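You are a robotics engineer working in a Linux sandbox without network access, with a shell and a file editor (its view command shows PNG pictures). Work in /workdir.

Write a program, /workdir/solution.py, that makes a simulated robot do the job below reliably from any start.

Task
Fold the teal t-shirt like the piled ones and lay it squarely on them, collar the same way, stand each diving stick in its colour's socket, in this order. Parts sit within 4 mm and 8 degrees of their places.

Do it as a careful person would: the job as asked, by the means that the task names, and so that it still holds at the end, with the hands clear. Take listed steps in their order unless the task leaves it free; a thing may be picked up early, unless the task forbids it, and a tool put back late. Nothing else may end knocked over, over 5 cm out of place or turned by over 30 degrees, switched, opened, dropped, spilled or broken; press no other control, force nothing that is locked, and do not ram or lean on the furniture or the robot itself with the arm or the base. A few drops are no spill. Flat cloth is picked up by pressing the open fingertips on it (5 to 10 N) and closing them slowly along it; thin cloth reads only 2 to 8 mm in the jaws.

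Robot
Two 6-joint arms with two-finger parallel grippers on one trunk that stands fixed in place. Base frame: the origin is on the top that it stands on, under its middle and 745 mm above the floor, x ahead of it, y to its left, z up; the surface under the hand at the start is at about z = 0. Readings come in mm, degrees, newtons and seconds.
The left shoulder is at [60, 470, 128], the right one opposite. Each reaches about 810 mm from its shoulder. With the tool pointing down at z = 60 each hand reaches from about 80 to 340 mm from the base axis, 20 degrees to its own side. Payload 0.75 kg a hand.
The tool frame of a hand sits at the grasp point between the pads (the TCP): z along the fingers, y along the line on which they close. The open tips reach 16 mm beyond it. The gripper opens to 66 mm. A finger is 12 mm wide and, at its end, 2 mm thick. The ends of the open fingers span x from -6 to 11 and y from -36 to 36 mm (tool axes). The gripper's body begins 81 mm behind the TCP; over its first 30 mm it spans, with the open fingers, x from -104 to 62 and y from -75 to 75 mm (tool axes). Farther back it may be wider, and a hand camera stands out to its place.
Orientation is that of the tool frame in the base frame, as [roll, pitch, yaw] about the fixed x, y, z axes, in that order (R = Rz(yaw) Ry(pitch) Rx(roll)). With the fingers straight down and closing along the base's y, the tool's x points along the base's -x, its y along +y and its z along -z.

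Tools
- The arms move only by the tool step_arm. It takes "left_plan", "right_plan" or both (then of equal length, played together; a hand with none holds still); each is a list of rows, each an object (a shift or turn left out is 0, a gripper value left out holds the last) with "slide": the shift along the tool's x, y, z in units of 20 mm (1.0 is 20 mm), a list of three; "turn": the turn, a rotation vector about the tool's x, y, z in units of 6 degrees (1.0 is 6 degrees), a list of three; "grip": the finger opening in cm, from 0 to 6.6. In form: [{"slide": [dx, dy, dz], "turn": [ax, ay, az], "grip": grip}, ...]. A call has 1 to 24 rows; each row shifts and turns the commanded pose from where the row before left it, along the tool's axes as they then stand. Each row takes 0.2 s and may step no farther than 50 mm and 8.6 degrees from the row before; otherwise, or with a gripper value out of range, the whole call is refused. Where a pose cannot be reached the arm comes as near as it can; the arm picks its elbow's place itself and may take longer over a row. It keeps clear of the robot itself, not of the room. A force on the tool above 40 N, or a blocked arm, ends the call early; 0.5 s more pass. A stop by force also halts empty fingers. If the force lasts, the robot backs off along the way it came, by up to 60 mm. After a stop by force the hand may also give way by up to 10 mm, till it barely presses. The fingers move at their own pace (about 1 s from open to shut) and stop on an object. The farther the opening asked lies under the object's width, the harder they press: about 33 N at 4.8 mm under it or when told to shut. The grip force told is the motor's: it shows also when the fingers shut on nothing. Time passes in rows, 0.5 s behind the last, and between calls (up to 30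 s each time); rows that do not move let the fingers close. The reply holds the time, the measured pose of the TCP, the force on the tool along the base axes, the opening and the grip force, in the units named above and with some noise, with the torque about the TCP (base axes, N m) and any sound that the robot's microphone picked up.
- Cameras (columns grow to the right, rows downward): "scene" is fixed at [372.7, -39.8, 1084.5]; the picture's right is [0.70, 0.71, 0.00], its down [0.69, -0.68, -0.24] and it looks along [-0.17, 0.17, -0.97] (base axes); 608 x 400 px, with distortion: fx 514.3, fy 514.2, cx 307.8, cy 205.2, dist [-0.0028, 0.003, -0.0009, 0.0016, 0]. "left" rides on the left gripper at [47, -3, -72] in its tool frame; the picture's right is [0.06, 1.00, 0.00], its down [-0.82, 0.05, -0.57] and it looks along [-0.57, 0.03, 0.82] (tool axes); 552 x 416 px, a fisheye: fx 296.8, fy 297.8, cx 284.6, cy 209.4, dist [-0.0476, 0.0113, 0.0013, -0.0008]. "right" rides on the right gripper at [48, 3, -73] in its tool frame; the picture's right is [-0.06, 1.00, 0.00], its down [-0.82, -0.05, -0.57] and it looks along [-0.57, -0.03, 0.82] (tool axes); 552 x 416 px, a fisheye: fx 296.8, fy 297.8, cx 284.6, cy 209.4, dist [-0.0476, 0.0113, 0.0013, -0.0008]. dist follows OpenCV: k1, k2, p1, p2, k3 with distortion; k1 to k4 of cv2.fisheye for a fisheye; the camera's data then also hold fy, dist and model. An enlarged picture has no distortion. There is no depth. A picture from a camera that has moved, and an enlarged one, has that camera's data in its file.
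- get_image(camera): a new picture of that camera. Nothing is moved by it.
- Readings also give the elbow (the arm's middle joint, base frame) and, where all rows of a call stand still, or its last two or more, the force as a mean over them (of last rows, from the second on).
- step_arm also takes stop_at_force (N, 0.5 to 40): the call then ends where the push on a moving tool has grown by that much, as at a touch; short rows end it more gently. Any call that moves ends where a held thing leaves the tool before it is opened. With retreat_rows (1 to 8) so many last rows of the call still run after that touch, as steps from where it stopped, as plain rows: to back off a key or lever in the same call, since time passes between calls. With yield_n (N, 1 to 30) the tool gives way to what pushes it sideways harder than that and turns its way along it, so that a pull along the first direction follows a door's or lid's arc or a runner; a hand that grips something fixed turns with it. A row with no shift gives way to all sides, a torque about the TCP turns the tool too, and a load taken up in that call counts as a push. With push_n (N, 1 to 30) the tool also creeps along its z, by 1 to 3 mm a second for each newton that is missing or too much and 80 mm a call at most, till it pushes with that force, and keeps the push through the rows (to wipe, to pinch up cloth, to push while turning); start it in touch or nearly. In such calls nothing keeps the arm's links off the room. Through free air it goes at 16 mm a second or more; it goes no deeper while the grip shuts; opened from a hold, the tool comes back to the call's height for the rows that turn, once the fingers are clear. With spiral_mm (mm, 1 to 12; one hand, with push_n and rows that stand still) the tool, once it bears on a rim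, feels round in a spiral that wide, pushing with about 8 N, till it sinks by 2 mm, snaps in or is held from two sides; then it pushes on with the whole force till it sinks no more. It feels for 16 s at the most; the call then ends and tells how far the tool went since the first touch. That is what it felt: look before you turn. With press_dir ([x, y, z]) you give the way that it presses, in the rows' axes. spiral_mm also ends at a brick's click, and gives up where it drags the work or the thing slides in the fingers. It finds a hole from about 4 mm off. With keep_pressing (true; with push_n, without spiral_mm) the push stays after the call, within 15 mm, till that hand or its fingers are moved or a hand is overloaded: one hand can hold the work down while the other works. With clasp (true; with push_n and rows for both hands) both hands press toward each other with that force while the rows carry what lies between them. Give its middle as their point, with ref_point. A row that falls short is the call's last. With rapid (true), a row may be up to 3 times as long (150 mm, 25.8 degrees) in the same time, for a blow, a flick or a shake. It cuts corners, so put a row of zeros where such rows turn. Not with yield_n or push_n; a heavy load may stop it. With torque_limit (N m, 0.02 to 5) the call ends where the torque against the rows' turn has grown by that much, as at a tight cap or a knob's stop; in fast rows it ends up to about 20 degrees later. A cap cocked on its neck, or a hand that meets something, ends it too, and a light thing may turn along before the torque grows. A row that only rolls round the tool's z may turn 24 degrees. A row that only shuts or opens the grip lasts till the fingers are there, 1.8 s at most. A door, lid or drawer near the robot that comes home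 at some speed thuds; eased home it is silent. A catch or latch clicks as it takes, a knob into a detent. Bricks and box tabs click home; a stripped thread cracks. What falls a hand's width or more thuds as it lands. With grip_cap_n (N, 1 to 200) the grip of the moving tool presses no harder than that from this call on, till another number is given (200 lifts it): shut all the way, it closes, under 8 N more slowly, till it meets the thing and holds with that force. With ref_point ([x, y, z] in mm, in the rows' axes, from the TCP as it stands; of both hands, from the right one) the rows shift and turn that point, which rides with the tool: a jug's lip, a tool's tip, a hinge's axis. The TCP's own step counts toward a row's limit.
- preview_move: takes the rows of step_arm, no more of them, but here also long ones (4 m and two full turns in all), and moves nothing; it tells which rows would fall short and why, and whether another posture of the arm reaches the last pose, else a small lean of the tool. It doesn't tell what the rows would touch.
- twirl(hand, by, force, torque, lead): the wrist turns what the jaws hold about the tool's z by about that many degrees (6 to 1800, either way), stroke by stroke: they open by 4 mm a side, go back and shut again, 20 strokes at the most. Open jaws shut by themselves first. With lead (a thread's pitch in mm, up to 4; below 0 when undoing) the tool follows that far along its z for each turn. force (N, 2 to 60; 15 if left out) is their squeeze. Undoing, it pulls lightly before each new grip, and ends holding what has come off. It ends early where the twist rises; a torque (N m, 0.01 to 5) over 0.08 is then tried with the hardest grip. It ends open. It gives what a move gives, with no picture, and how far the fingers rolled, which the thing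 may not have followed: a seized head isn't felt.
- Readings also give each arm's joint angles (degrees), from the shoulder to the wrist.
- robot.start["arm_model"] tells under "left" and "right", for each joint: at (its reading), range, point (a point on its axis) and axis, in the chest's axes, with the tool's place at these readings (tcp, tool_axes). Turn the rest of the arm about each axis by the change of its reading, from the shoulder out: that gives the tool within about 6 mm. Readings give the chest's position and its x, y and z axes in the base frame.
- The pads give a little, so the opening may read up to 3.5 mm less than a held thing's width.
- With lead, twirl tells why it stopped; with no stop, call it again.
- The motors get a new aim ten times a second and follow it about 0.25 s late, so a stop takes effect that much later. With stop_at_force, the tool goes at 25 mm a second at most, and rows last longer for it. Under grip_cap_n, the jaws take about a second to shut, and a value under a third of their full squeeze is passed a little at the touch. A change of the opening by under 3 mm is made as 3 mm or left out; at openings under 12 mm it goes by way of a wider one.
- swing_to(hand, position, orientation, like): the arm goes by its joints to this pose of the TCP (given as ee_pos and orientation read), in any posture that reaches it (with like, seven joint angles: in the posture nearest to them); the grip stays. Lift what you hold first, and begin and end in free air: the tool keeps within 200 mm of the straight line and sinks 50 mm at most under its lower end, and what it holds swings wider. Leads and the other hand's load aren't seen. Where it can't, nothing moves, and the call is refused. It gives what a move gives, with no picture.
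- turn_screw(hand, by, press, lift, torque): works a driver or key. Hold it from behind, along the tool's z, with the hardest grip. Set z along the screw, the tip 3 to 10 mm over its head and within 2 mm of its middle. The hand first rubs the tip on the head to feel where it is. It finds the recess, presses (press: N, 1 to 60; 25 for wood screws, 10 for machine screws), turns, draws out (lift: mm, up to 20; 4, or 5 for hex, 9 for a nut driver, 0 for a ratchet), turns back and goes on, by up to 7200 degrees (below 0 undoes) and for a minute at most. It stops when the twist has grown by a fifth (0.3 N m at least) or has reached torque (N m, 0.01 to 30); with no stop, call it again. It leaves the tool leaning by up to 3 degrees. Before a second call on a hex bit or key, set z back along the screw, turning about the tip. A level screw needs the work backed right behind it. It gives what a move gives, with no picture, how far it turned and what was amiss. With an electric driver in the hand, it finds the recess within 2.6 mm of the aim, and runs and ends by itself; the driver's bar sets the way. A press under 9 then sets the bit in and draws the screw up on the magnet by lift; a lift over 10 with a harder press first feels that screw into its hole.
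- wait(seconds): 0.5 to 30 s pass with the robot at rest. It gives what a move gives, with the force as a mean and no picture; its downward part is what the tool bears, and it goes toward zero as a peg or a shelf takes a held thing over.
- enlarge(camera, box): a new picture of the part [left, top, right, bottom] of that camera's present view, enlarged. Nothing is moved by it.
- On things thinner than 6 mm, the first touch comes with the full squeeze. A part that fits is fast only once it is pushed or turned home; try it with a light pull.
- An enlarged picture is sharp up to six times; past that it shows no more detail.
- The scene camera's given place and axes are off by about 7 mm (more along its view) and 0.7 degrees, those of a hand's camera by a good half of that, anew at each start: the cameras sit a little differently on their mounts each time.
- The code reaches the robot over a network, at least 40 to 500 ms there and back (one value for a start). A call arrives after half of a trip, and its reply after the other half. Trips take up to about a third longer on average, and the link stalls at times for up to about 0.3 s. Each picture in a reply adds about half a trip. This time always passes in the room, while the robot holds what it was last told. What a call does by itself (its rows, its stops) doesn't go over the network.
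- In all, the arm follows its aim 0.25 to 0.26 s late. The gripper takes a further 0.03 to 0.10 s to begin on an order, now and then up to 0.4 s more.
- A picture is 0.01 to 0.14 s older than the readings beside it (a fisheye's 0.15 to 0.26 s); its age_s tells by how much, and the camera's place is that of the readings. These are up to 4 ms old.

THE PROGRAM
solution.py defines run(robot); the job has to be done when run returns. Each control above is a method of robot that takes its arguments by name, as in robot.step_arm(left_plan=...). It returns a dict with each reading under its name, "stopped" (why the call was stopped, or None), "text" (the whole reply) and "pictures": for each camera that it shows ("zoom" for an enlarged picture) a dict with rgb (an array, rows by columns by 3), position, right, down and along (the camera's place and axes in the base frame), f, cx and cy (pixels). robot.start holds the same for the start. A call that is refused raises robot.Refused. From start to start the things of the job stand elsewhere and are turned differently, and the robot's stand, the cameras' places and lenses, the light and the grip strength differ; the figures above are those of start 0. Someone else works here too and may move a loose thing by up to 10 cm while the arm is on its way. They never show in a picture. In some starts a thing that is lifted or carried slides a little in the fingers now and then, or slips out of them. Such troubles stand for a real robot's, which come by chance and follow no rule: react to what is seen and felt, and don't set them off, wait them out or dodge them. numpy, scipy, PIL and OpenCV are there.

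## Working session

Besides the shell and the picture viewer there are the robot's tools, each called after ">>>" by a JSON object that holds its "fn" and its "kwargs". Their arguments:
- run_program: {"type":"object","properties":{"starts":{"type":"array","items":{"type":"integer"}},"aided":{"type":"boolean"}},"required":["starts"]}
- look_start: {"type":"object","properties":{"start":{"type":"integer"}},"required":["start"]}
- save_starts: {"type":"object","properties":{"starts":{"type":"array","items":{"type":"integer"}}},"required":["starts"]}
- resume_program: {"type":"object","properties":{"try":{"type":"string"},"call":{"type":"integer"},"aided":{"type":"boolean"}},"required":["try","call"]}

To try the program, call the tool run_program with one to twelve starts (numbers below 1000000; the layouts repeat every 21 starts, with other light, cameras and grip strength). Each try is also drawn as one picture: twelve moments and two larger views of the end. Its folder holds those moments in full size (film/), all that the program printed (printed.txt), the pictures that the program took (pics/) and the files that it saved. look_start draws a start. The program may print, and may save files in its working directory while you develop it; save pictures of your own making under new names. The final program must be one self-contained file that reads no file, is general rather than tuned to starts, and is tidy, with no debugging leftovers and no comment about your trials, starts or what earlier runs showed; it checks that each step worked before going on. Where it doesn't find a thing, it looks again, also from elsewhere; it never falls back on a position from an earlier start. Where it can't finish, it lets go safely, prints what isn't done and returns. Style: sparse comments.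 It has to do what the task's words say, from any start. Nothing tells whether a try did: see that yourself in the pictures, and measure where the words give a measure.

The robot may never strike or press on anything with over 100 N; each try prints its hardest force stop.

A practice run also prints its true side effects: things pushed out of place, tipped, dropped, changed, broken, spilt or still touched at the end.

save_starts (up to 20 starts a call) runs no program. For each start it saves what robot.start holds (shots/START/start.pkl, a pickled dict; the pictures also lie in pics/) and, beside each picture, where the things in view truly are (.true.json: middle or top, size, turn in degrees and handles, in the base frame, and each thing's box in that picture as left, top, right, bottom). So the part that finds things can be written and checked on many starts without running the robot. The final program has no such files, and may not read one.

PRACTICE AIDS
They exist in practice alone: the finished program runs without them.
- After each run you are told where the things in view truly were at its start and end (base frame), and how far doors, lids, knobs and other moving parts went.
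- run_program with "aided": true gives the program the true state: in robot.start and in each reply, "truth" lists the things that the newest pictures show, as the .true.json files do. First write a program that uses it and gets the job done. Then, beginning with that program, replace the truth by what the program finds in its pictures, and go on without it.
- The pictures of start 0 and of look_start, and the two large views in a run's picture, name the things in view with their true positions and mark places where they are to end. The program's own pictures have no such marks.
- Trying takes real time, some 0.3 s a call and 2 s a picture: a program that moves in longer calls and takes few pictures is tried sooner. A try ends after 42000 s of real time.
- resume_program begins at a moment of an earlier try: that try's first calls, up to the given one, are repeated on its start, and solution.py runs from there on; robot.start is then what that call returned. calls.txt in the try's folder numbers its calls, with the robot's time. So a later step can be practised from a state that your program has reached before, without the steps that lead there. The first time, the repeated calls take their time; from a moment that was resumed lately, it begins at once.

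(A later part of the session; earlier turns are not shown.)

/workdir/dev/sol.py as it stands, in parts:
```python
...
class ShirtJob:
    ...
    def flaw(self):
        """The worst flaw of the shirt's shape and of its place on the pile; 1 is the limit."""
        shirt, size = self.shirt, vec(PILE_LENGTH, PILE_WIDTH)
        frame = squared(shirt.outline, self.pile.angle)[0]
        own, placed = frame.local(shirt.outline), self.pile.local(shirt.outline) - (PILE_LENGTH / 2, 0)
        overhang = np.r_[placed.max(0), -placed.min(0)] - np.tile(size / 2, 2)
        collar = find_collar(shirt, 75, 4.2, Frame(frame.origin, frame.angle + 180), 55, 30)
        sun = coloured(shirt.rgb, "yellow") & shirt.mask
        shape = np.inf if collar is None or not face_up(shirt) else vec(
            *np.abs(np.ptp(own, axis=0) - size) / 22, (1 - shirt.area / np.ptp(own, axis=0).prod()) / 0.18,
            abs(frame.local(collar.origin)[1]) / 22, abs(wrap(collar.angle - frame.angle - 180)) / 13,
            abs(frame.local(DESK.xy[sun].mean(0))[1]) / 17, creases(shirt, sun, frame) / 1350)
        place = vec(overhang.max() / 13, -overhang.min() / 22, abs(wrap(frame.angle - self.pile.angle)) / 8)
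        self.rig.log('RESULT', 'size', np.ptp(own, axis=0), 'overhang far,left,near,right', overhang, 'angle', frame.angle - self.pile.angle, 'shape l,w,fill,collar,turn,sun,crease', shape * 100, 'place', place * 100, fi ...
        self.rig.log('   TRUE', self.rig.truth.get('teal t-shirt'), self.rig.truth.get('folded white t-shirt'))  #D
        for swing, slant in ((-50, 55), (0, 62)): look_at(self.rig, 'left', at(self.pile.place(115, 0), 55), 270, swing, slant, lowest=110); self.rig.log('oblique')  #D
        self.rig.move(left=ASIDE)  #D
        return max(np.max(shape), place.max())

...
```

>>> {"fn": "run_program", "kwargs": {"starts": [252,253,254,255,257,259,261,263,264,266,269,270], "aided": true}}

```text
start 252: the program ran to its end; ended at 770 s after 407 calls; force stops 0; side effects: none; picture: runs/026_start252/film.png
truly, at the start (base frame, mm): teal t-shirt middle [369.0, -128.0, 26.0], its own corners (two of the hem, then the upper outer ends) [[351.0, -121.0, 1.0], [385.0, -179.0, 1.0], [407.0, -215.0, 5.0], [302.0, -55.0, 1.0]], the middle of its top edge [370.0, -243.0, 1.0], 24% lying open; red diving stick middle [469.0, 410.0, 8.0], turned -30.0 degrees; yellow diving stick middle [521.0, 219.0, 8.0], turned 127.0 degrees; green diving stick middle [369.0, 235.0, 8.0], turned -38.0 degrees; blue diving stick middle [520.0, 443.0, 8.0], turned 0.0 degrees; pink diving stick middle [411.0, 403.0, 8.0], turned 88.0 degrees; purple diving stick middle [445.0, 158.0, 8.0], turned 153.0 degrees; diving stick stand middle [295.0, 435.0, 18.0], turned -180.0 degrees; folded white t-shirt middle [172.0, 189.0, 31.0], turned 79.0 degrees; folded orange t-shirt middle [175.0, 201.0, 10.0], turned 76.0 degrees
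truly, at the end (base frame, mm): teal t-shirt middle [186.0, 181.0, 57.0], its own corners (two of the hem, then the upper outer ends) [[83.0, 140.0, 45.0], [118.0, 208.0, 54.0], [143.0, 143.0, 70.0], [148.0, 237.0, 61.0]], the middle of its top edge [79.0, 222.0, 43.0], 27% lying open; red diving stick middle [469.0, 410.0, 8.0], turned -30.0 degrees; yellow diving stick middle [521.0, 219.0, 8.0], turned 127.0 degrees; green diving stick middle [369.0, 235.0, 8.0], turned -38.0 degrees; blue diving stick middle [520.0, 443.0, 8.0], turned 0.0 degrees; pink diving stick middle [411.0, 403.0, 8.0], turned 88.0 degrees; purple diving stick middle [445.0, 158.0, 8.0], turned 153.0 degrees; diving stick stand middle [295.0, 435.0, 18.0], turned -180.0 degrees

start 253: the program ran to its end; ended at 885 s after 467 calls; force stops 0; side effects: none; picture: runs/026_start253/film.png
truly, at the start (base frame, mm): teal t-shirt middle [274.0, -259.0, 26.0], its own corners (two of the hem, then the upper outer ends) [[256.0, -263.0, 1.0], [315.0, -293.0, 1.0], [353.0, -312.0, 5.0], [179.0, -234.0, 1.0]], the middle of its top edge [337.0, -356.0, 1.0], 24% lying open; red diving stick middle [469.0, 310.0, 8.0], turned -30.0 degrees; yellow diving stick middle [526.0, 62.0, 8.0], turned 125.0 degrees; green diving stick middle [382.0, 171.0, 8.0], turned -25.0 degrees; blue diving stick middle [532.0, 211.0, 8.0], turned 6.0 degrees; pink diving stick middle [409.0, 328.0, 8.0], turned 38.0 degrees; purple diving stick middle [466.0, 144.0, 8.0], turned 148.0 degrees; folded white t-shirt middle [210.0, 43.0, 31.0], turned 94.0 degrees; diving stick stand middle [295.0, 335.0, 18.0], turned -180.0 degrees; folded orange t-shirt middle [208.0, 49.0,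 10.0], turned 92.0 degrees
truly, at the end (base frame, mm): teal t-shirt middle [328.0, -166.0, 19.0], its own corners (two of the hem, then the upper outer ends) [[279.0, -350.0, 2.0], [216.0, -210.0, 2.0], [351.0, -61.0, 5.0], [263.0, -201.0, 1.0]], the middle of its top edge [417.0, -80.0, 1.0], 33% lying open; red diving stick middle [346.0, 359.0, 66.0], turned -129.0 degrees; yellow diving stick middle [296.0, 359.0, 66.0], turned -140.0 degrees; green diving stick middle [246.0, 360.0, 66.0], turned -109.0 degrees; blue diving stick middle [346.0, 309.0, 66.0], turned -129.0 degrees; pink diving stick middle [296.0, 309.0, 66.0], turned -148.0 degrees; purple diving stick middle [246.0, 310.0, 66.0], turned -119.0 degrees; diving stick stand middle [295.0, 335.0, 18.0], turned -180.0 degrees
Not done (t-shirt): the t-shirt could not be spread out

start 254: the program ran to its end; ended at 858 s after 443 calls; force stops 0; side effects: swim pile was pushed out of place; picture: runs/026_start254/film.png
truly, at the start (base frame, mm): teal t-shirt middle [340.0, -396.0, 26.0], its own corners (two of the hem, then the upper outer ends) [[322.0, -392.0, 1.0], [364.0, -444.0, 1.0], [392.0, -476.0, 5.0], [264.0, -334.0, 1.0]], the middle of its top edge [359.0, -510.0, 1.0], 24% lying open; red diving stick middle [469.0, 210.0, 8.0], turned -30.0 degrees; yellow diving stick middle [519.0, 25.0, 8.0], turned 142.0 degrees; green diving stick middle [407.0, 59.0, 8.0], turned -17.0 degrees; blue diving stick middle [512.0, 196.0, 8.0], turned 12.0 degrees; pink diving stick middle [411.0, 208.0, 8.0], turned 29.0 degrees; purple diving stick middle [469.0, 35.0, 8.0], turned 173.0 degrees; folded white t-shirt middle [228.0, -49.0, 31.0], turned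 76.0 degrees; folded orange t-shirt middle [232.0, -40.0, 10.0], turned 74.0 degrees; diving stick stand middle [295.0, 235.0, 18.0], turned -180.0 degrees
truly, at the end (base frame, mm): teal t-shirt middle [254.0, -23.0, 62.0], its own corners (two of the hem, then the upper outer ends) [[164.0, -29.0, 44.0], [231.0, 36.0, 43.0], [191.0, 52.0, 53.0], [261.0, 49.0, 52.0]], the middle of its top edge [137.0, 3.0, 43.0], 22% lying open; red diving stick middle [469.0, 210.0, 8.0], turned -30.0 degrees; yellow diving stick middle [519.0, 25.0, 8.0], turned 142.0 degrees; green diving stick middle [407.0, 59.0, 8.0], turned -17.0 degrees; blue diving stick middle [512.0, 196.0, 8.0], turned 12.0 degrees; pink diving stick middle [411.0, 208.0, 8.0], turned 29.0 degrees; purple diving stick middle [469.0, 35.0, 8.0], turned 173.0 degrees
Not done (t-shirt): the t-shirt does not lie neatly on the pile

start 255: the program ran to its end; ended at 879 s after 526 calls; force stops 0; side effects: none; picture: runs/026_start255/film.png
truly, at the start (base frame, mm): teal t-shirt middle [328.0, -341.0, 26.0], its own corners (two of the hem, then the upper outer ends) [[309.0, -339.0, 1.0], [357.0, -386.0, 1.0], [387.0, -415.0, 5.0], [245.0, -287.0, 1.0]], the middle of its top edge [358.0, -452.0, 1.0], 24% lying open; red diving stick middle [411.0, 279.0, 8.0], turned -27.0 degrees; yellow diving stick middle [471.0, 65.0, 8.0], turned 140.0 degrees; green diving stick middle [375.0, 121.0, 8.0], turned -15.0 degrees; blue diving stick middle [468.0, 268.0, 8.0], turned 17.0 degrees; pink diving stick middle [369.0, 260.0, 8.0], turned 32.0 degrees; purple diving stick middle [383.0, -14.0, 8.0], turned -175.0 degrees; folded white t-shirt middle [212.0, 83.0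, 31.0], turned 94.0 degrees; diving stick stand middle [245.0, 285.0, 18.0], turned -180.0 degrees; folded orange t-shirt middle [210.0, 89.0, 10.0], turned 92.0 degrees
truly, at the end (base frame, mm): teal t-shirt middle [325.0, -159.0, 15.0], its own corners (two of the hem, then the upper outer ends) [[433.0, 68.0, 23.0], [235.0, -34.0, 2.0], [340.0, -289.0, 9.0], [299.0, -231.0, 1.0]], the middle of its top edge [312.0, -318.0, 18.0], 39% lying open; red diving stick middle [296.0, 309.0, 66.0], turned -150.0 degrees; yellow diving stick middle [245.0, 309.0, 66.0], turned -160.0 degrees; green diving stick middle [196.0, 310.0, 66.0], turned -150.0 degrees; blue diving stick middle [297.0, 259.0, 66.0], turned -150.0 degrees; pink diving stick middle [245.0, 258.0, 66.0], turned -161.0 degrees; diving stick stand middle [245.0, 284.0, 18.0], turned 180.0 degrees
Not done (t-shirt): the t-shirt could not be spread out
Not done (diving sticks): not standing in their sockets: the purple stick

start 257: the program ran to its end; ended at 733 s after 384 calls; force stops 0; side effects: none; picture: runs/026_start257/film.png
truly, at the start (base frame, mm): teal t-shirt middle [271.0, -158.0, 26.0], its own corners (two of the hem, then the upper outer ends) [[252.0, -157.0, 1.0], [302.0, -201.0, 1.0], [335.0, -229.0, 5.0], [185.0, -109.0, 1.0]], the middle of its top edge [308.0, -267.0, 1.0], 24% lying open; red diving stick middle [460.0, 346.0, 8.0], turned -33.0 degrees; yellow diving stick middle [510.0, 197.0, 8.0], turned 117.0 degrees; green diving stick middle [400.0, 123.0, 8.0], turned 3.0 degrees; blue diving stick middle [518.0, 356.0, 8.0], turned 1.0 degrees; pink diving stick middle [411.0, 352.0, 8.0], turned 26.0 degrees; purple diving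 stick middle [470.0, 210.0, 8.0], turned 162.0 degrees; folded white t-shirt middle [214.0, 91.0, 31.0], turned 113.0 degrees; diving stick stand middle [295.0, 385.0, 18.0], turned -180.0 degrees; folded orange t-shirt middle [212.0, 100.0, 10.0], turned 111.0 degrees
truly, at the end (base frame, mm): teal t-shirt middle [236.0, 102.0, 56.0], its own corners (two of the hem, then the upper outer ends) [[172.0, 17.0, 48.0], [153.0, 71.0, 54.0], [244.0, 73.0, 51.0], [236.0, 177.0, 50.0]], the middle of its top edge [126.0, 56.0, 43.0], 26% lying open; red diving stick middle [346.0, 410.0, 66.0], turned -120.0 degrees; yellow diving stick middle [296.0, 410.0, 66.0], turned -120.0 degrees; green diving stick middle [244.0, 410.0, 66.0], turned -83.0 degrees; blue diving stick middle [346.0, 360.0, 66.0], turned -130.0 degrees; pink diving stick middle [297.0, 360.0, 66.0], turned -140.0 degrees; purple diving stick middle [246.0, 360.0, 66.0], turned -70.0 degrees; diving stick stand middle [295.0, 385.0, 18.0], turned -180.0 degrees

start 259: the program ran to its end; ended at 1050 s after 600 calls; force stops 0; side effects: none; picture: runs/026_start259/film.png
truly, at the start (base frame, mm): teal t-shirt middle [314.0, -268.0, 26.0], its own corners (two of the hem, then the upper outer ends) [[296.0, -268.0, 1.0], [348.0, -309.0, 1.0], [382.0, -335.0, 5.0], [226.0, -223.0, 1.0]], the middle of its top edge [357.0, -375.0, 1.0], 24% lying open; red diving stick middle [456.0, 308.0, 8.0], turned -29.0 degrees; yellow diving stick middle [520.0, 110.0, 8.0], turned 113.0 degrees; green diving stick middle [419.0, 51.0, 8.0], turned -14.0 degrees; blue diving stick middle [504.0, 353.0, 8.0], turned 15.0 degrees; pink diving stick middle [403.0, 356.0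, 8.0], turned 21.0 degrees; purple diving stick middle [466.0, 115.0, 8.0], turned 165.0 degrees; diving stick stand middle [295.0, 335.0, 18.0], turned -180.0 degrees; folded white t-shirt middle [243.0, 78.0, 31.0], turned 86.0 degrees; folded orange t-shirt middle [245.0, 91.0, 10.0], turned 83.0 degrees
truly, at the end (base frame, mm): teal t-shirt middle [266.0, 57.0, 56.0], its own corners (two of the hem, then the upper outer ends) [[306.0, 6.0, 60.0], [262.0, 162.0, 43.0], [208.0, 73.0, 43.0], [219.0, -18.0, 21.0]], the middle of its top edge [131.0, 48.0, 43.0], 33% lying open; red diving stick middle [345.0, 359.0, 66.0], turned -131.0 degrees; yellow diving stick middle [294.0, 360.0, 66.0], turned -137.0 degrees; green diving stick middle [246.0, 360.0, 66.0], turned -140.0 degrees; blue diving stick middle [345.0, 311.0, 66.0], turned -22.0 degrees; pink diving stick middle [296.0, 310.0, 66.0], turned -29.0 degrees; purple diving stick middle [246.0, 311.0, 66.0], turned -51.0 degrees; diving stick stand middle [295.0, 335.0, 18.0], turned -180.0 degrees
Not done (t-shirt): the t-shirt does not lie neatly on the pile

start 261: the program ran to its end; ended at 850 s after 598 calls; force stops 0; side effects: none; picture: runs/026_start261/film.png
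truly, at the start (base frame, mm): teal t-shirt middle [336.0, -294.0, 26.0], its own corners (two of the hem, then the upper outer ends) [[318.0, -291.0, 1.0], [361.0, -342.0, 1.0], [388.0, -374.0, 5.0], [259.0, -233.0, 1.0]], the middle of its top edge [356.0, -408.0, 1.0], 24% lying open; red diving stick middle [460.0, 200.0, 8.0], turned -34.0 degrees; yellow diving stick middle [527.0, 49.0, 8.0], turned 117.0 degrees; green diving stick middle [425.0, 51.0, 8.0], turned -8.0 degrees; blue diving stick middle [528.0, 219.0, 8.0], turned 10.0 degrees; pink diving stick middle [416.0, 249.0, 8.0], turned 54.0 degrees; purple diving stick middle [483.0, 38.0, 8.0], turned 161.0 degrees; diving stick stand middle [295.0, 235.0, 18.0], turned -180.0 degrees; folded white t-shirt middle [217.0, -27.0, 31.0], turned 82.0 degrees; folded orange t-shirt middle [220.0, -13.0, 10.0], turned 79.0 degrees
truly, at the end (base frame, mm): teal t-shirt middle [314.0, -199.0, 16.0], its own corners (two of the hem, then the upper outer ends) [[214.0, -406.0, 2.0], [125.0, -319.0, 2.0], [272.0, -33.0, 43.0], [325.0, -82.0, 42.0]], the middle of its top edge [473.0, -106.0, 2.0], 59% lying open; red diving stick middle [346.0, 260.0, 66.0], turned -139.0 degrees; yellow diving stick middle [296.0, 260.0, 66.0], turned -150.0 degrees; green diving stick middle [246.0, 259.0, 66.0], turned -139.0 degrees; blue diving stick middle [346.0, 211.0, 66.0], turned -151.0 degrees; pink diving stick middle [296.0, 210.0, 66.0], turned -152.0 degrees; purple diving stick middle [246.0, 211.0, 66.0], turned -160.0 degrees
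Not done (t-shirt): the t-shirt could not be spread out

start 263: the program ran to its end; ended at 866 s after 432 calls; force stops 0; side effects: none; picture: runs/026_start263/film.png
truly, at the start (base frame, mm): teal t-shirt middle [376.0, -153.0, 26.0], its own corners (two of the hem, then the upper outer ends) [[357.0, -155.0, 1.0], [414.0, -191.0, 1.0], [450.0, -212.0, 5.0], [283.0, -119.0, 1.0]], the middle of its top edge [430.0, -255.0, 1.0], 24% lying open; red diving stick middle [459.0, 369.0, 8.0], turned -34.0 degrees; yellow diving stick middle [518.0, 158.0, 8.0], turned 132.0 degrees; green diving stick middle [427.0, 201.0, 8.0], turned -17.0 degrees; blue diving stick middle [507.0, 351.0, 8.0], turned -2.0 degrees; pink diving stick middle [419.0, 377.0, 8.0], turned 27.0 degrees; purple diving stick middle [470.0, 210.0, 8.0], turned 162.0 degrees; diving stick stand middle [295.0, 385.0, 18.0], turned -180.0 degrees; folded white t-shirt middle [240.0, 145.0, 31.0], turned 123.0 degrees; folded orange t-shirt middle [238.0, 156.0, 10.0], turned 121.0 degrees
truly, at the end (base frame, mm): teal t-shirt middle [390.0, -137.0, 26.0], its own corners (two of the hem, then the upper outer ends) [[357.0, -124.0, 51.0], [332.0, -131.0, 19.0], [392.0, -211.0, 1.0], [322.0, -94.0, 8.0]], the middle of its top edge [401.0, -151.0, 1.0], 23% lying open; red diving stick middle [346.0, 410.0, 66.0], turned -120.0 degrees; yellow diving stick middle [296.0, 411.0, 66.0], turned -120.0 degrees; green diving stick middle [246.0, 412.0, 66.0], turned -111.0 degrees; blue diving stick middle [347.0, 360.0, 66.0], turned -131.0 degrees; pink diving stick middle [297.0, 361.0, 66.0], turned -140.0 degrees; purple diving stick middle [246.0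, 360.0, 66.0], turned -121.0 degrees; diving stick stand middle [296.0, 385.0, 18.0], turned -180.0 degrees
Not done (t-shirt): the t-shirt could not be spread out

start 264: the program ran to its end; ended at 762 s after 415 calls; force stops 0; side effects: swim pile was pushed out of place; picture: runs/026_start264/film.png
truly, at the start (base frame, mm): teal t-shirt middle [291.0, -343.0, 26.0], its own corners (two of the hem, then the upper outer ends) [[272.0, -337.0, 1.0], [311.0, -392.0, 1.0], [335.0, -426.0, 5.0], [219.0, -274.0, 1.0]], the middle of its top edge [300.0, -457.0, 1.0], 24% lying open; red diving stick middle [469.0, 210.0, 8.0], turned -30.0 degrees; yellow diving stick middle [526.0, 53.0, 8.0], turned 124.0 degrees; green diving stick middle [397.0, 31.0, 8.0], turned 4.0 degrees; blue diving stick middle [517.0, 226.0, 8.0], turned 7.0 degrees; pink diving stick middle [416.0, 225.0, 8.0], turned 46.0 degrees; purple diving stick middle [468.0, -7.0, 8.0], turned 161.0 degrees; folded white t-shirt middle [207.0, -74.0, 31.0], turned 109.0 degrees; diving stick stand middle [295.0, 235.0, 18.0], turned -180.0 degrees; folded orange t-shirt middle [204.0, -69.0, 10.0], turned 107.0 degrees
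truly, at the end (base frame, mm): teal t-shirt middle [285.0, -117.0, 59.0], its own corners (two of the hem, then the upper outer ends) [[217.0, -183.0, 45.0], [192.0, -79.0, 72.0], [236.0, -148.0, 61.0], [263.0, -59.0, 65.0]], the middle of its top edge [194.0, -192.0, 36.0], 26% lying open; red diving stick middle [469.0, 210.0, 8.0], turned -30.0 degrees; yellow diving stick middle [526.0, 53.0, 8.0], turned 124.0 degrees; green diving stick middle [397.0, 31.0, 8.0], turned 4.0 degrees; blue diving stick middle [517.0, 226.0, 8.0], turned 7.0 degrees; pink diving stick middle [416.0, 225.0, 8.0], turned 46.0 degrees; purple diving stick middle [468.0, -7.0, 8.0], turned -9.0 degrees
Not done (t-shirt): the t-shirt does not lie neatly on the pile

start 266: the program ran to its end; ended at 878 s after 474 calls; force stops 0; side effects: none; picture: runs/026_start266/film.png
truly, at the start (base frame, mm): teal t-shirt middle [374.0, -334.0, 26.0], its own corners (two of the hem, then the upper outer ends) [[356.0, -335.0, 1.0], [411.0, -372.0, 1.0], [447.0, -395.0, 5.0], [283.0, -297.0, 1.0]], the middle of its top edge [425.0, -437.0, 1.0], 24% lying open; red diving stick middle [461.0, 285.0, 8.0], turned -34.0 degrees; yellow diving stick middle [523.0, 63.0, 8.0], turned 148.0 degrees; green diving stick middle [424.0, 66.0, 8.0], turned -11.0 degrees; blue diving stick middle [506.0, 281.0, 8.0], turned 1.0 degrees; pink diving stick middle [402.0, 305.0, 8.0], turned 40.0 degrees; purple diving stick middle [472.0, 79.0, 8.0], turned 160.0 degrees; diving stick stand middle [295.0, 285.0, 18.0], turned -180.0 degrees; folded white t-shirt middle [261.0, 93.0, 31.0], turned 93.0 degrees; folded orange t-shirt middle [260.0, 100.0, 10.0], turned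 91.0 degrees
truly, at the end (base frame, mm): teal t-shirt middle [308.0, -155.0, 6.0], its own corners (two of the hem, then the upper outer ends) [[562.0, -61.0, 18.0], [482.0, -328.0, 10.0], [141.0, -340.0, 13.0], [325.0, -8.0, 9.0]], the middle of its top edge [117.0, -87.0, 2.0], 85% lying open; red diving stick middle [347.0, 310.0, 66.0], turned -139.0 degrees; yellow diving stick middle [296.0, 310.0, 66.0], turned -150.0 degrees; green diving stick middle [246.0, 311.0, 66.0], turned -130.0 degrees; blue diving stick middle [347.0, 260.0, 66.0], turned -150.0 degrees; pink diving stick middle [297.0, 260.0, 66.0], turned -150.0 degrees; purple diving stick middle [247.0, 261.0, 66.0], turned -150.0 degrees; diving stick stand middle [296.0, 285.0, 18.0], turned 180.0 degrees
Not done (t-shirt): the t-shirt could not be spread out

start 269: the program ran to its end; ended at 968 s after 531 calls; force stops 0; side effects: dive stick yellow on the floor; picture: runs/026_start269/film.png
truly, at the start (base frame, mm): teal t-shirt middle [298.0, -63.0, 26.0], its own corners (two of the hem, then the upper outer ends) [[280.0, -67.0, 1.0], [339.0, -98.0, 1.0], [377.0, -117.0, 5.0], [203.0, -36.0, 1.0]], the middle of its top edge [360.0, -161.0, 1.0], 24% lying open; red diving stick middle [419.0, 460.0, 8.0], turned -30.0 degrees; yellow diving stick middle [469.0, 306.0, 8.0], turned 138.0 degrees; green diving stick middle [318.0, 198.0, 8.0], turned -23.0 degrees; blue diving stick middle [467.0, 455.0, 8.0], turned 3.0 degrees; pink diving stick middle [377.0, 456.0, 8.0], turned 90.0 degrees; purple diving stick middle [313.0, 336.0, 8.0], turned 144.0 degrees; diving stick stand middle [245.0, 485.0, 18.0], turned -180.0 degrees; folded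 white t-shirt middle [93.0, 193.0, 31.0], turned 97.0 degrees
truly, at the end (base frame, mm): teal t-shirt middle [299.0, -98.0, 11.0], its own corners (two of the hem, then the upper outer ends) [[154.0, 59.0, 2.0], [144.0, -230.0, 8.0], [380.0, -298.0, 4.0], [467.0, 71.0, 1.0]], the middle of its top edge [376.0, -125.0, 3.0], 59% lying open; red diving stick middle [295.0, 508.0, 66.0], turned 120.0 degrees; yellow diving stick middle [1326.0, 1039.0, -737.0], turned 133.0 degrees; green diving stick middle [196.0, 511.0, 66.0], turned -79.0 degrees; blue diving stick middle [295.0, 459.0, 66.0], turned 111.0 degrees; pink diving stick middle [245.0, 461.0, 66.0], turned -109.0 degrees; purple diving stick middle [195.0, 461.0, 66.0], turned -89.0 degrees; diving stick stand middle [245.0, 485.0, 18.0], turned 180.0 degrees
Not done (t-shirt): the t-shirt could not be spread out
Not done (diving sticks): not standing in their sockets: the yellow stick

start 270: the program ran to its end; ended at 837 s after 462 calls; force stops 0; side effects: none; picture: runs/026_start270/film.png
truly, at the start (base frame, mm): teal t-shirt middle [326.0, -217.0, 26.0], its own corners (two of the hem, then the upper outer ends) [[308.0, -212.0, 1.0], [345.0, -267.0, 1.0], [369.0, -302.0, 5.0], [255.0, -148.0, 1.0]], the middle of its top edge [334.0, -332.0, 1.0], 24% lying open; red diving stick middle [462.0, 342.0, 8.0], turned -30.0 degrees; yellow diving stick middle [525.0, 147.0, 8.0], turned 83.0 degrees; green diving stick middle [411.0, 105.0, 8.0], turned 8.0 degrees; blue diving stick middle [522.0, 305.0, 8.0], turned 16.0 degrees; pink diving stick middle [411.0, 298.0, 8.0], turned 26.0 degrees; purple diving stick middle [469.0, 146.0, 8.0], turned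 166.0 degrees; folded white t-shirt middle [204.0, 67.0, 31.0], turned 74.0 degrees; diving stick stand middle [295.0, 335.0, 18.0], turned -180.0 degrees; folded orange t-shirt middle [209.0, 75.0, 10.0], turned 71.0 degrees
truly, at the end (base frame, mm): teal t-shirt middle [219.0, 85.0, 56.0], its own corners (two of the hem, then the upper outer ends) [[96.0, 34.0, 51.0], [191.0, 177.0, 29.0], [152.0, 91.0, 48.0], [223.0, 167.0, 53.0]], the middle of its top edge [137.0, 178.0, 40.0], 28% lying open; red diving stick middle [347.0, 359.0, 66.0], turned -131.0 degrees; yellow diving stick middle [296.0, 359.0, 66.0], turned -131.0 degrees; green diving stick middle [246.0, 360.0, 66.0], turned -121.0 degrees; blue diving stick middle [347.0, 309.0, 66.0], turned -142.0 degrees; pink diving stick middle [297.0, 309.0, 66.0], turned -151.0 degrees; purple diving stick middle [247.0, 309.0, 66.0], turned -122.0 degrees; diving stick stand middle [296.0, 334.0, 18.0], turned 180.0 degrees
Not done (t-shirt): the t-shirt does not lie neatly on the pile
```

```bash
cd /workdir/dev; for d in ../runs/026_start*; do echo "== ${d##*start} $(tail -1 $d/log.txt | cut -c1-25)"; grep -h "RESULT\|ATTEMPT\|TRANSFER\|\] collar (\|UPSET\|TROUBLE\|DRAW OUT\|\] HEM\|FETCH\|NEARER" $d/log.txt | sed -e 's/(array.*square/ sq/' -e 's/shape l,w,fill,collar,turn,sun,crease/sh/' -e 's/overhang far,left,near,right/oh/' -e 's/^\[[0-9]* t=[0-9.]* r=\([0-9]*\)\]/\1/' -e 's/DRAW OUT \(.\).*over/DRAW\1/' -e 's/HEM .*\] \([0-9.]*\) half.*/HEM \1/' -e 's/FETCH.*/FETCH/' -e 's/NEARER.*/NEARER/' -e 's/flipped//' -e 's/alse//g' -e 's/rue//g' | cut -c1-170 | tr '\n' '|'; echo; done; python top.py /tmp/a.png 026
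```

```text
== 252 [407 t=769.8 r=10970] END
329 ATTEMPT 0|329 DRAWr F  F|1321 HEM 291.6|1959 collar  sq -0.7 area 141560.0|3834 TRANSFER size 221.3 171.3 angle -2.0|4951 RESULT size [236.9, 205.9] oh [6.8, 1.9, -3.2, 18.5] angle -7.0 sh [36.1, 76.7, 103.3, 87.3, 58.0, 115.9, 39.7] place [142.6, 14.7, 87.5] 2.4802623|4970 ATTEMPT 1|4970 DRAWl T  T|5642 DRAWr F  F|6478 collar  sq 54.4 area 105616.0|6478 HEM 304.0|7100 collar  sq 0.3 area 131804.0|7100 DRAWr T  T|8089 HEM 295.5|8764 collar  sq 1.0 area 137244.0|10245 TRANSFER size 217.5 164.3 angle 3.3|10946 RESULT size [233.4, 192.8] oh [2.5, 0.5, -3.3, 7.9] angle -5.5 sh [19.8, 17.1, 88.5, 51.7, 68.0, 88.7, 43.3] place [60.9, 15.2, 68.8] 1.8202869|
== 253 [467 t=885.3 r=10103] END
346 ATTEMPT 0|346 DRAWr F  F|1337 HEM 297.2|2100 collar  sq 1.3 area 137360.0|3929 TRANSFER size 221.0 176.8 angle -0.4|4943 RESULT size [231.6, 238.4] oh [11.1, 49.3, 3.8, -10.1] angle -10.0 sh [11.8, 224.6, 116.0, 70.0, 25.4, 46.3, 244.7] place [379.1, 46.1, 125.0] 3.3599584|4967 ATTEMPT 1|4967 DRAWr T  T|6205 HEM 225.1|6796 HEM 252.4|7453 DRAWr F  F|8437 DRAWr F  F|9442 TROUBLE the t-shirt could not be spread out|
== 254 [443 t=858.1 r=11808] END
336 ATTEMPT 0|336 DRAWr F  F|1601 FETCH|1811 UPSET the shirt slipped out of the fingers|1847 FETCH|2170 HEM 266.3|2949 collar  sq 15.4 area 136424.0|4223 NEARER|4522 NEARER|5692 TRANSFER size 236.4 188.5 angle -3.0|7091 RESULT size [242.2, 264.0] oh [16.4, 52.8, 10.8, 3.5] angle -22.0 sh inf place [406.4, -15.8, 275.0] 4.935106|7114 ATTEMPT 1|7114 DRAWr T  T|8111 FETCH|8318 HEM 276.3|9004 collar  sq 17.2 area 129040.0|10000 NEARER|10222 NEARER|10976 TRANSFER size 223.0 161.1 angle -0.8|11778 RESULT size [242.5, 158.7] oh [10.6, -1.7, 2.7, -29.7] angle -6.0 sh [61.4, 137.8, 106.2, 48.6, 21.0, 96.1,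 75.9] place [81.7, 134.9, 75.0] 3.6907349|11800 TROUBLE the t-shirt does not lie neatly on the pile|
== 255 [526 t=878.6 r=10402] END
328 ATTEMPT 0|328 DRAWr F  F|1334 HEM 286.1|2044 collar  sq -2.5 area 128724.0|3844 TRANSFER size 211.1 172.2 angle -9.7|5243 RESULT size [230.2, 216.0] oh [4.8, 0.8, -5.3, 27.5] angle -1.0 sh [5.3, 122.9, 115.4, 4.8, 111.1, 49.7, 213.0] place [211.8, 23.9, 12.5] 3.3075752|5266 ATTEMPT 1|5266 DRAWr T  T|6406 DRAWr F  F|7309 HEM 269.6|7932 collar  sq 0.4 area 103468.0|7932 HEM 283.8|8684 DRAWr F  F|9621 TROUBLE the t-shirt could not be spread out|10395 TROUBLE not standing in their sockets: the purple stick|
== 257 [384 t=733.3 r=6420] END 
338 ATTEMPT 0|338 DRAWr F  F|1387 HEM 284.0|2086 collar  sq 24.8 area 141860.0|3999 TRANSFER size 203.9 179.8 angle 7.7|5061 RESULT size [226.7, 177.6] oh [8.1, -4.4, -3.1, -4.2] angle 3.5 sh [10.6, 51.7, 59.1, 52.1, 24.6, 65.5, 96.3] place [62.6, 20.1, 43.8] 3.0189457|
== 259 [600 t=1049.7 r=11312] EN
333 ATTEMPT 0|333 DRAWr F  F|1373 HEM 296.7|1999 collar  sq 0.0 area 139844.0|3896 TRANSFER size 223.1 148.2 angle -5.9|4902 RESULT size [243.1, 204.2] oh [12.2, 47.1, 16.9, -19.8] angle -22.0 sh [63.9, 69.2, 132.3, 33.9, 15.7, 4.5, 145.2] place [362.7, 89.9, 275.0] 3.9819305|4927 ATTEMPT 1|4927 DRAWl T  T|5347 DRAWr T  T|6543 HEM 268.2|7133 collar  sq -1.5 area 111716.0|7133 HEM 255.0|7804 collar  sq 1.8 area 112692.0|9328 TRANSFER size 229.6 196.7 angle -2.8|10215 RESULT size [247.5, 236.6] oh [18.7, 11.6, 13.0, 35.4] angle 8.5 sh [84.1, 216.4, 100.7, 5.0, 10.2, 25.7, 224.3] place [272.3, -52.9, 106.2] 2.5413594|10235 TROUBLE the t-shirt does not lie neatly on the pile|
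== 261 [598 t=850.1 r=10649] END
327 ATTEMPT 0|327 DRAWr F  F|1469 FETCH|1760 HEM 301.9|2578 collar  sq 21.0 area 131748.0|3970 NEARER|4901 TRANSFER size 226.9 173.8 angle -5.2|5564 UPSET the shirt slipped out of the fingers|5736 UPSET the folding came undone|5774 ATTEMPT 1|5774 DRAWr F  F|5855 UPSET the fingers did not take the cloth|5924 DRAWr F  F|6202 UPSET the shirt slipped out of the fingers|6281 DRAWr F  F|6397 UPSET the fingers did not take the cloth|6493 DRAWr F  F|6613 UPSET the fingers did not take the cloth|6690 DRAWr F  F|6816 UPSET the fingers did not take the cloth|6946 DRAWr F  F|7049 UPSET the fingers did not take the cloth|7243 DRAWr F  F|7371 UPSET the fingers did not take the cloth|7636 DRAWr F  F|7920 UPSET the shirt slipped out of the fingers|8184 DRAWr F  F|8349 UPSET the fingers did not take the cloth|8402 DRAWr F  F|8449 UPSET the fingers did not take the cloth|8492 DRAWr F  F|9077 UPSET the shirt slipped out of the fingers|9110 DRAWr F  F|9967 TROUBLE the t-shirt could not be spread out|
== 263 [432 t=865.7 r=10352] END
375 ATTEMPT 0|375 DRAWr F  F|1506 HEM 296.8|2282 collar  sq 22.7 area 140544.0|4568 TRANSFER size 215.6 160.4 angle -2.7|6362 RESULT size [238.9, 173.9] oh [2.2, -19.3, 10.8, 2.4] angle 2.5 sh [45.0, 68.7, 102.0, 92.0, 177.9, 151.2, 124.7] place [82.9, 87.9, 31.2] 2.5413964|6389 ATTEMPT 1|6389 DRAWr T  T|7443 HEM 271.4|7794 UPSET the shirt slipped out of the fingers|7826 DRAWr F  F|8827 HEM 277.9|9571 UPSET the shirt slipped out of the fingers|9603 TROUBLE the t-shirt could not be spread out|
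== 264 [415 t=761.8 r=11080] END
317 ATTEMPT 0|317 DRAWr F  F|1426 FETCH|1833 HEM 294.6|2731 collar  sq 20.4 area 128408.0|3902 NEARER|4139 NEARER|5252 TRANSFER size 206.9 195.8 angle -2.2|6301 RESULT size [228.9, 233.4] oh [-7.7, 40.5, 8.3, 8.0] angle 9.0 sh [0.5, 201.7, 104.1, 121.0, 16.3, 206.1, 252.4] place [311.4, 35.1, 112.5] 3.153306|6324 ATTEMPT 1|6324 DRAWr T  T|7295 FETCH|7578 HEM 277.5|8262 collar  sq 11.3 area 125524.0|9599 NEARER|10378 TRANSFER size 209.8 188.3 angle -11.9|11054 RESULT size [216.9, 199.5] oh [-3.8, 2.7, 0.5, 9.6] angle 7.0 sh inf place [74.1, 17.5, 87.5] 3.5322876|11073 TROUBLE the t-shirt does not lie neatly on the pile|
== 266 [474 t=877.9 r=10476] END
339 ATTEMPT 0|340 DRAWr F  F|1389 HEM 294.0|2057 collar  sq -1.8 area 134808.0|4158 TRANSFER size 220.9 162.0 angle -4.8|5255 RESULT size [225.2, 232.3] oh [19.1, 1.0, -7.5, 30.4] angle 8.0 sh [17.4, 196.7, 117.5, 28.8, 8.2, 38.9, 35.9] place [233.5, 33.9, 100.0] 3.300748|5277 ATTEMPT 1|5277 DRAWr T  T|6454 DRAWr F  F|7600 DRAWr F  F|8553 HEM 303.2|9219 HEM 310.5|9799 TROUBLE the t-shirt could not be spread out|
== 269 [531 t=967.7 r=10783] END
389 ATTEMPT 0|389 DRAWr F  F|1362 HEM 290.7|2035 collar  sq 0.2 area 142168.0|4020 TRANSFER size 217.6 163.4 angle 7.5|5324 RESULT size [248.1, 218.8] oh [-2.8, 25.5, 8.9, 5.8] angle -19.0 sh [86.8, 135.4, 156.3, 106.2, 36.9, 151.7, 115.6] place [196.2, 12.8, 237.5] 4.1762013|5342 ATTEMPT 1|5342 DRAWr T  F|6959 UPSET the shirt slipped out of the fingers|6996 DRAWr F  F|7883 HEM 259.9|8456 HEM 264.4|9104 DRAWr F  F|9915 TROUBLE the t-shirt could not be spread out|10776 TROUBLE not standing in their sockets: the yellow stick|
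== 270 [462 t=836.9 r=10604] END
333 ATTEMPT 0|333 DRAWr F  F|1434 HEM 269.0|2262 collar  sq 24.4 area 134984.0|4005 TRANSFER size 214.9 152.8 angle 5.4|5444 RESULT size [240.6, 180.2] oh [10.6, -8.9, 5.3, 1.1] angle 3.5 sh [52.7, 40.0, 124.7, 20.5, 46.6, 19.1, 191.1] place [81.3, 40.4, 43.8] 3.405397|5468 ATTEMPT 1|5468 DRAWr T  T|6586 HEM 241.6|7251 collar  sq 26.2 area 135028.0|8891 TRANSFER size 213.3 158.4 angle -2.4|9929 RESULT size [246.9, 228.7] oh [4.5, 43.4, 14.8, -6.3] angle -30.0 sh [81.5, 180.3, 153.9, 74.5, 62.6, 158.4, 156.4] place [333.8, 28.6, 375.0] 3.668708|9951 TROUBLE the t-shirt does not lie neatly on the pile|
```

View /tmp/a.png

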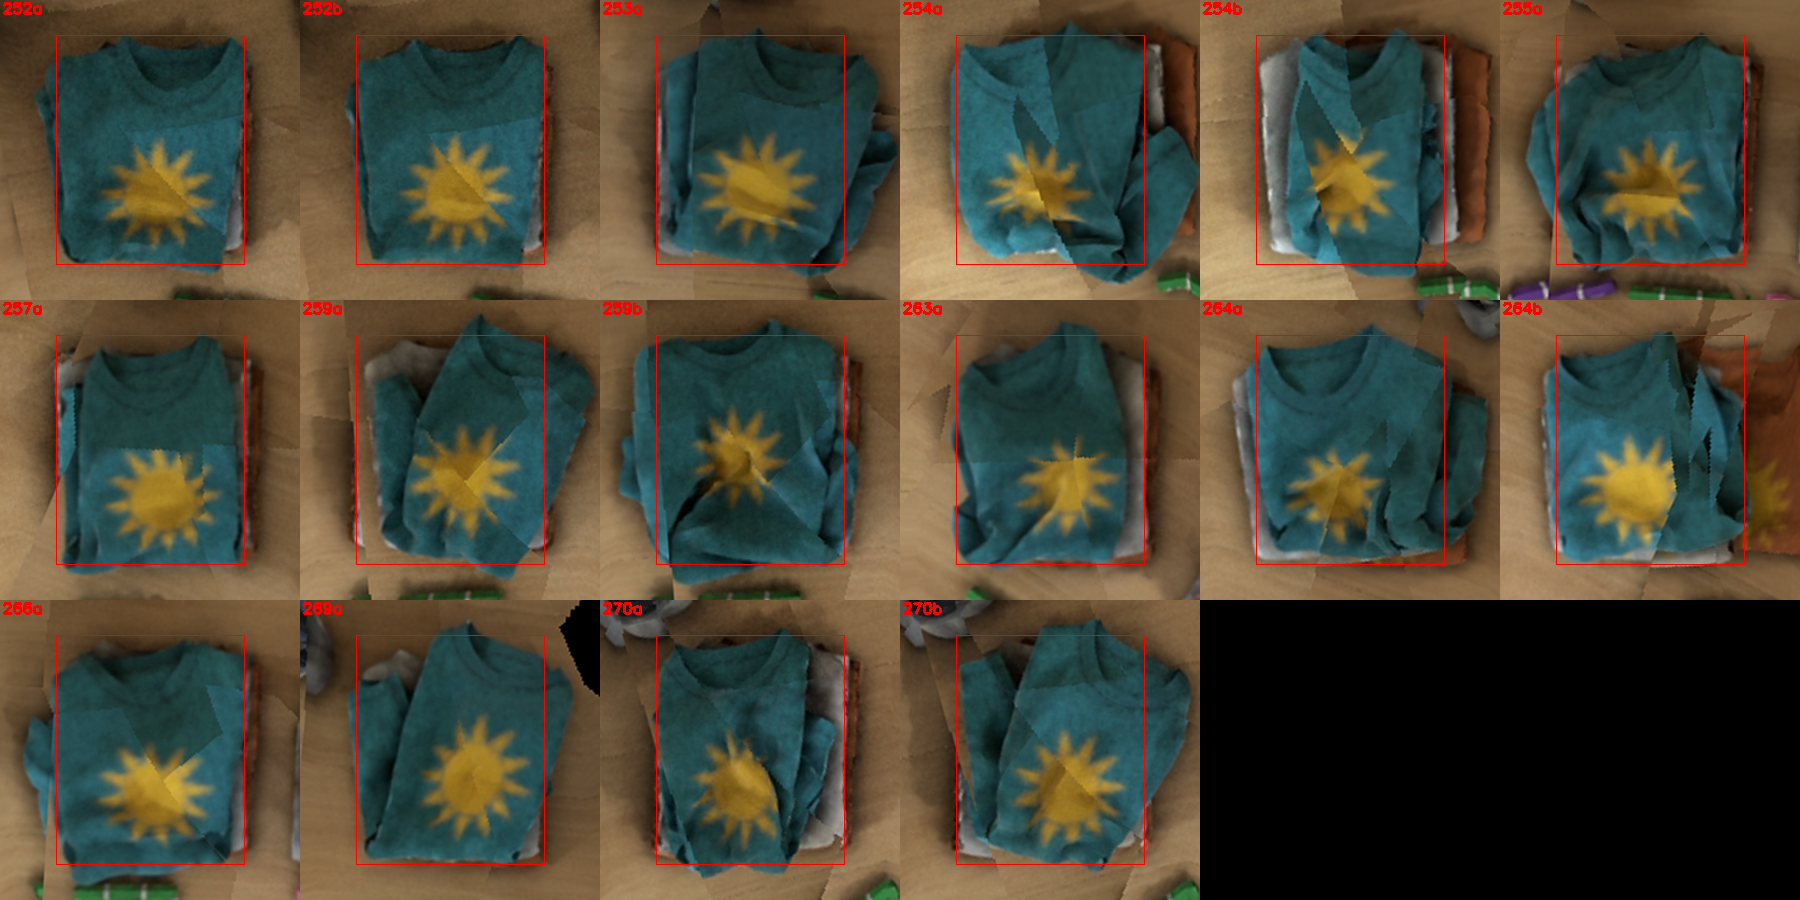

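```bash
cd /workdir/dev; python t_tr.py 025 026 | cut -c1-230; python t_prof.py 026; python t_stage.py 026:253:0 026:259:0 026:269:0 026:270:1 026:257:0
```

```text
025/231  | table 219.9 183.0 | w [64, -58] 0 ['6.6', '7.2'] | res [229, 204] [11, 13, -11, 4] hem [[-70, -60], [-54, 66]] [51, 53] neck [-90, 8]
025/236  | table 213.2 166.8 | w [55, -59] 0 ['6.8', '8.3'] | res [228, 177] [7, -7, -7, -7] hem [[-72, -26], [-70, 45]] [51, 47] neck [-92, 16]
025/237  | table 214.3 183.4 | w [63, -60] 0 ['8.8', '7.2'] | res [251, 198] [1, 16, 3, 10] hem [[-63, -81], [-56, 26]] [47, 53] neck [-96, -1]
025/237  | table 218.3 174.2 | w [63, -60] 0 ['6.4', '6.8'] | res [234, 240] [6, 25, 1, 29] hem [[-39, -91], [-47, 70]] [2, 47] neck [-95, -12]
025/239  | table 214.1 170.5 | w [61, -60] 0 ['6.7', '7.4'] | res [244, 229] [9, 17, -6, 23] hem [[-68, -105], [-51, 66]] [27, 45] neck [-95, 28]
025/239  | table 213.1 191.6 | w [63, -55] 0 ['6.7', '5.3'] | res [257, 208] [-6, 20, 31, 8] hem [[-37, -103], [-43, 48]] [32, 59] neck [-134, 34]
025/241  | table 226.5 156.0 | w [51, -49] 0 ['6.3', '7.3'] | res [240, 171] [0, -9, 15, -2] hem [[-67, -23], [-81, 52]] [46, 46] neck [-120, -4]
025/243  | table 198.4 193.4 | w [73, -52] 0 ['8.9', '8.2'] | res [250, 235] [0, 40, 10, 25] hem [[-98, -65], [-46, 111]] [45, 31] neck [-118, 3]
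025/244  | table 213.0 174.4 | w [62, -57] 0 ['6.8', '7.0'] | res [228, 206] [4, 14, -5, 5] hem [[-78, -81], [-71, 75]] [48, 47] neck [-98, 7]
025/246  | table 216.4 171.7 | w [62, -62] 0 ['7.0', '5.3'] | res [230, 187] [9, -6, -1, 17] hem [[-7, -115], [-27, 36]] [55, 45] neck [-90, -17]
025/250  | table 221.9 167.0 | w [60, -58] 0 ['6.5', '7.8'] | res [235, 200] [3, 16, 1, -4] hem [[-43, -51], [-39, 53]] [48, 49] neck [-102, -8]
025/250  | table 210.0 176.4 | w [47, -54] 0 ['8.1', '9.1'] | res [222, 224] [4, 32, -9, 12] hem [[-75, -69], [-55, -9]] [46, 55] neck [-89, -30]
025/251  | table 219.1 190.8 | w [64, -69] 0 ['6.6', '7.0'] | res [227, 224] [10, 24, -14, 14] hem [[-58, -98], [-63, 86]] [41, 47] neck [-92, 8]
026/252  | table 221.3 171.3 | w [58, -55] 0 ['7.0', '6.7'] | res [237, 206] [7, 2, -3, 18] hem [[-70, -106], [-57, 21]] [39, 45] neck [-101, 25]
026/252  | table 217.5 164.3 | w [54, -56] 0 ['6.4', '7.0'] | res [233, 193] [2, 0, -3, 8] hem [[-78, -65], [-57, 8]] [45, 54] neck [-98, 15]
026/253  | table 221.0 176.8 | w [60, -62] 0 ['6.0', '5.1'] | res [232, 238] [11, 49, 4, -10] hem [[-99, -60], [-18, 135]] [50, 2] neck [-99, 52]
026/254  | table 236.4 188.5 | w [55, -49] 0 ['6.5', '6.8'] | res [242, 264] [16, 53, 11, 4] hem [[-96, -31], [-3, 110]] [43, 38] neck [-101, -49]
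026/254  | table 223.0 161.1 | w [49, -42] 0 ['8.2', '8.8'] | res [242, 159] [11, -2, 3, -30] hem [[-59, -15], [-5, 61]] [44, 43] neck [-92, 11]
026/255  | table 211.1 172.2 | w [64, -46] 0 ['4.9', '8.7'] | res [230, 216] [5, 1, -5, 28] hem [[-53, -93], [-76, 82]] [46, 43] neck [-94, -4]
026/257  | table 203.9 179.8 | w [61, -65] 0 ['6.6', '7.2'] | res [227, 178] [8, -4, -3, -4] hem [[-67, -52], [-64, 5]] [48, 54] neck [-95, 2]
026/259  | table 223.1 148.2 | w [49, -42] 0 ['7.3', '5.2'] | res [243, 204] [12, 47, 17, -20] hem [[-75, -58], [-36, 59]] [52, 43] neck [-107, 75]
026/259  | table 229.6 196.7 | w [60, -55] 0 ['7.3', '9.4'] | res [248, 237] [19, 12, 13, 35] hem [[68, -67], [13, 85]] [60, 43] neck [-110, -38]
026/263  | table 215.6 160.4 | w [58, -53] 0 ['5.3', '7.4'] | res [239, 174] [2, -19, 11, 2] hem [[-54, -70], [-43, -7]] [44, 45] neck [-96, -30]
026/264  | table 206.9 195.8 | w [56, -57] 0 ['6.9', '6.9'] | res [229, 233] [-8, 40, 8, 8] hem [[-103, -51], [-53, 120]] [43, 33] neck [-109, -13]
026/264  | table 209.8 188.3 | w [47, -52] 0 ['6.9', '7.5'] | res [217, 200] [-4, 3, 0, 10] hem [[-80, -23], [-57, 81]] [45, 72] neck [-105, -21]
026/266  | table 220.9 162.0 | w [58, -55] 0 ['6.3', '7.8'] | res [225, 232] [19, 1, -8, 30] hem [[-5, -108], [-29, 65]] [5, 50] neck [-93, -19]
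026/269  | table 217.6 163.4 | w [55, -59] 0 ['8.0', '5.7'] | res [248, 219] [-3, 26, 9, 6] hem [[-70, -67], [-73, 33]] [52, 47] neck [-106, 64]
026/270  | table 214.9 152.8 | w [34, -46] 0 ['11.5', '9.5'] | res [241, 180] [11, -9, 5, 1] hem [[-58, -57], [-36, 33]] [46, 53] neck [-103, -19]
026/270  | table 213.3 158.4 | w [51, -44] 0 ['7.0', '6.0'] | res [247, 229] [4, 43, 15, -6] hem [[-95, -61], [-42, 103]] [51, 29] neck [-94, 89]
026/252 0 [224.3, 189.6] [131, 139, 148, 147, 151, 145, 145, 143, 141] [[302, -58], [338, 44]] tab 171.3 res [237, 206] shape [103, 87, 58, 116, 40]
026/252 1 [223.9, 183.2] [131, 138, 143, 143, 140, 140, 146, 149, 140] [[298, -59], [348, 28]] tab 164.3 res [233, 193] shape [88, 52, 68, 89, 43]
026/253 0 [178.6, 229.3] [136, 144, 144, 151, 151, 142, 144, 136, 128] [[346, -19], [289, 76]] tab 176.8 res [232, 238] shape [116, 70, 25, 46, 245]
026/254 0 [168.9, 236.4] [110, 116, 123, 126, 132, 139, 137, 129, 127] [[341, -33], [279, 73]] tab 188.5 res [242, 264] shape None
026/254 1 [158.6, 225.9] [116, 141, 133, 126, 129, 133, 147, 152, 138] [[341, 72], [297, 76]] tab 161.1 res [242, 159] shape [106, 49, 21, 96, 76]
026/255 0 [204.2, 177.2] [124, 148, 145, 147, 153, 153, 153, 153, 141] [[318, -41], [316, 6]] tab 172.2 res [230, 216] shape [115, 5, 111, 50, 213]
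026/257 0 [203.4, 233.0] [124, 133, 137, 148, 150, 148, 144, 134, 119] [[289, -26], [266, 56]] tab 179.8 res [227, 178] shape [59, 52, 25, 66, 96]
026/259 0 [183.8, 229.3] [115, 119, 122, 130, 141, 140, 142, 137, 133] [[340, -29], [289, 55]] tab 148.2 res [243, 204] shape [132, 34, 16, 4, 145]
026/259 1 [189.6, 155.7] [48, 149, 157, 158, 160, 161, 163, 154, 53] [[341, -39], [356, -60]] tab 196.7 res [248, 237] shape [101, 5, 10, 26, 224]
026/263 0 [220.2, 234.0] [110, 126, 124, 129, 129, 140, 132, 132, 121] [[311, -29], [260, 74]] tab 160.4 res [239, 174] shape [102, 92, 178, 151, 125]
026/264 0 [169.2, 221.5] [152, 160, 154, 144, 152, 155, 163, 165, 164] [[353, 4], [292, 84]] tab 195.8 res [229, 233] shape [104, 121, 16, 206, 252]
026/264 1 [173.5, 233.7] [62, 155, 161, 172, 174, 169, 161, 151, 144] [[357, 1], [297, 61]] tab 188.3 res [217, 200] shape None
026/266 0 [192.6, 219.7] [110, 130, 125, 137, 138, 143, 154, 139, 143] [[302, -16], [307, 82]] tab 162.0 res [225, 232] shape [118, 29, 8, 39, 36]
026/269 0 [183.5, 231.5] [127, 136, 144, 147, 147, 147, 158, 138, 131] [[329, -9], [313, 79]] tab 163.4 res [248, 219] shape [156, 106, 37, 152, 116]
026/270 0 [218.7, 232.4] [139, 144, 131, 119, 116, 131, 128, 127, 129] [[302, -23], [277, 68]] tab 152.8 res [241, 180] shape [125, 20, 47, 19, 191]
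026/270 1 [210.1, 234.2] [132, 134, 132, 130, 129, 135, 148, 130, 128] [[308, -31], [293, 75]] tab 158.4 res [247, 229] shape [154, 74, 63, 158, 156]
```

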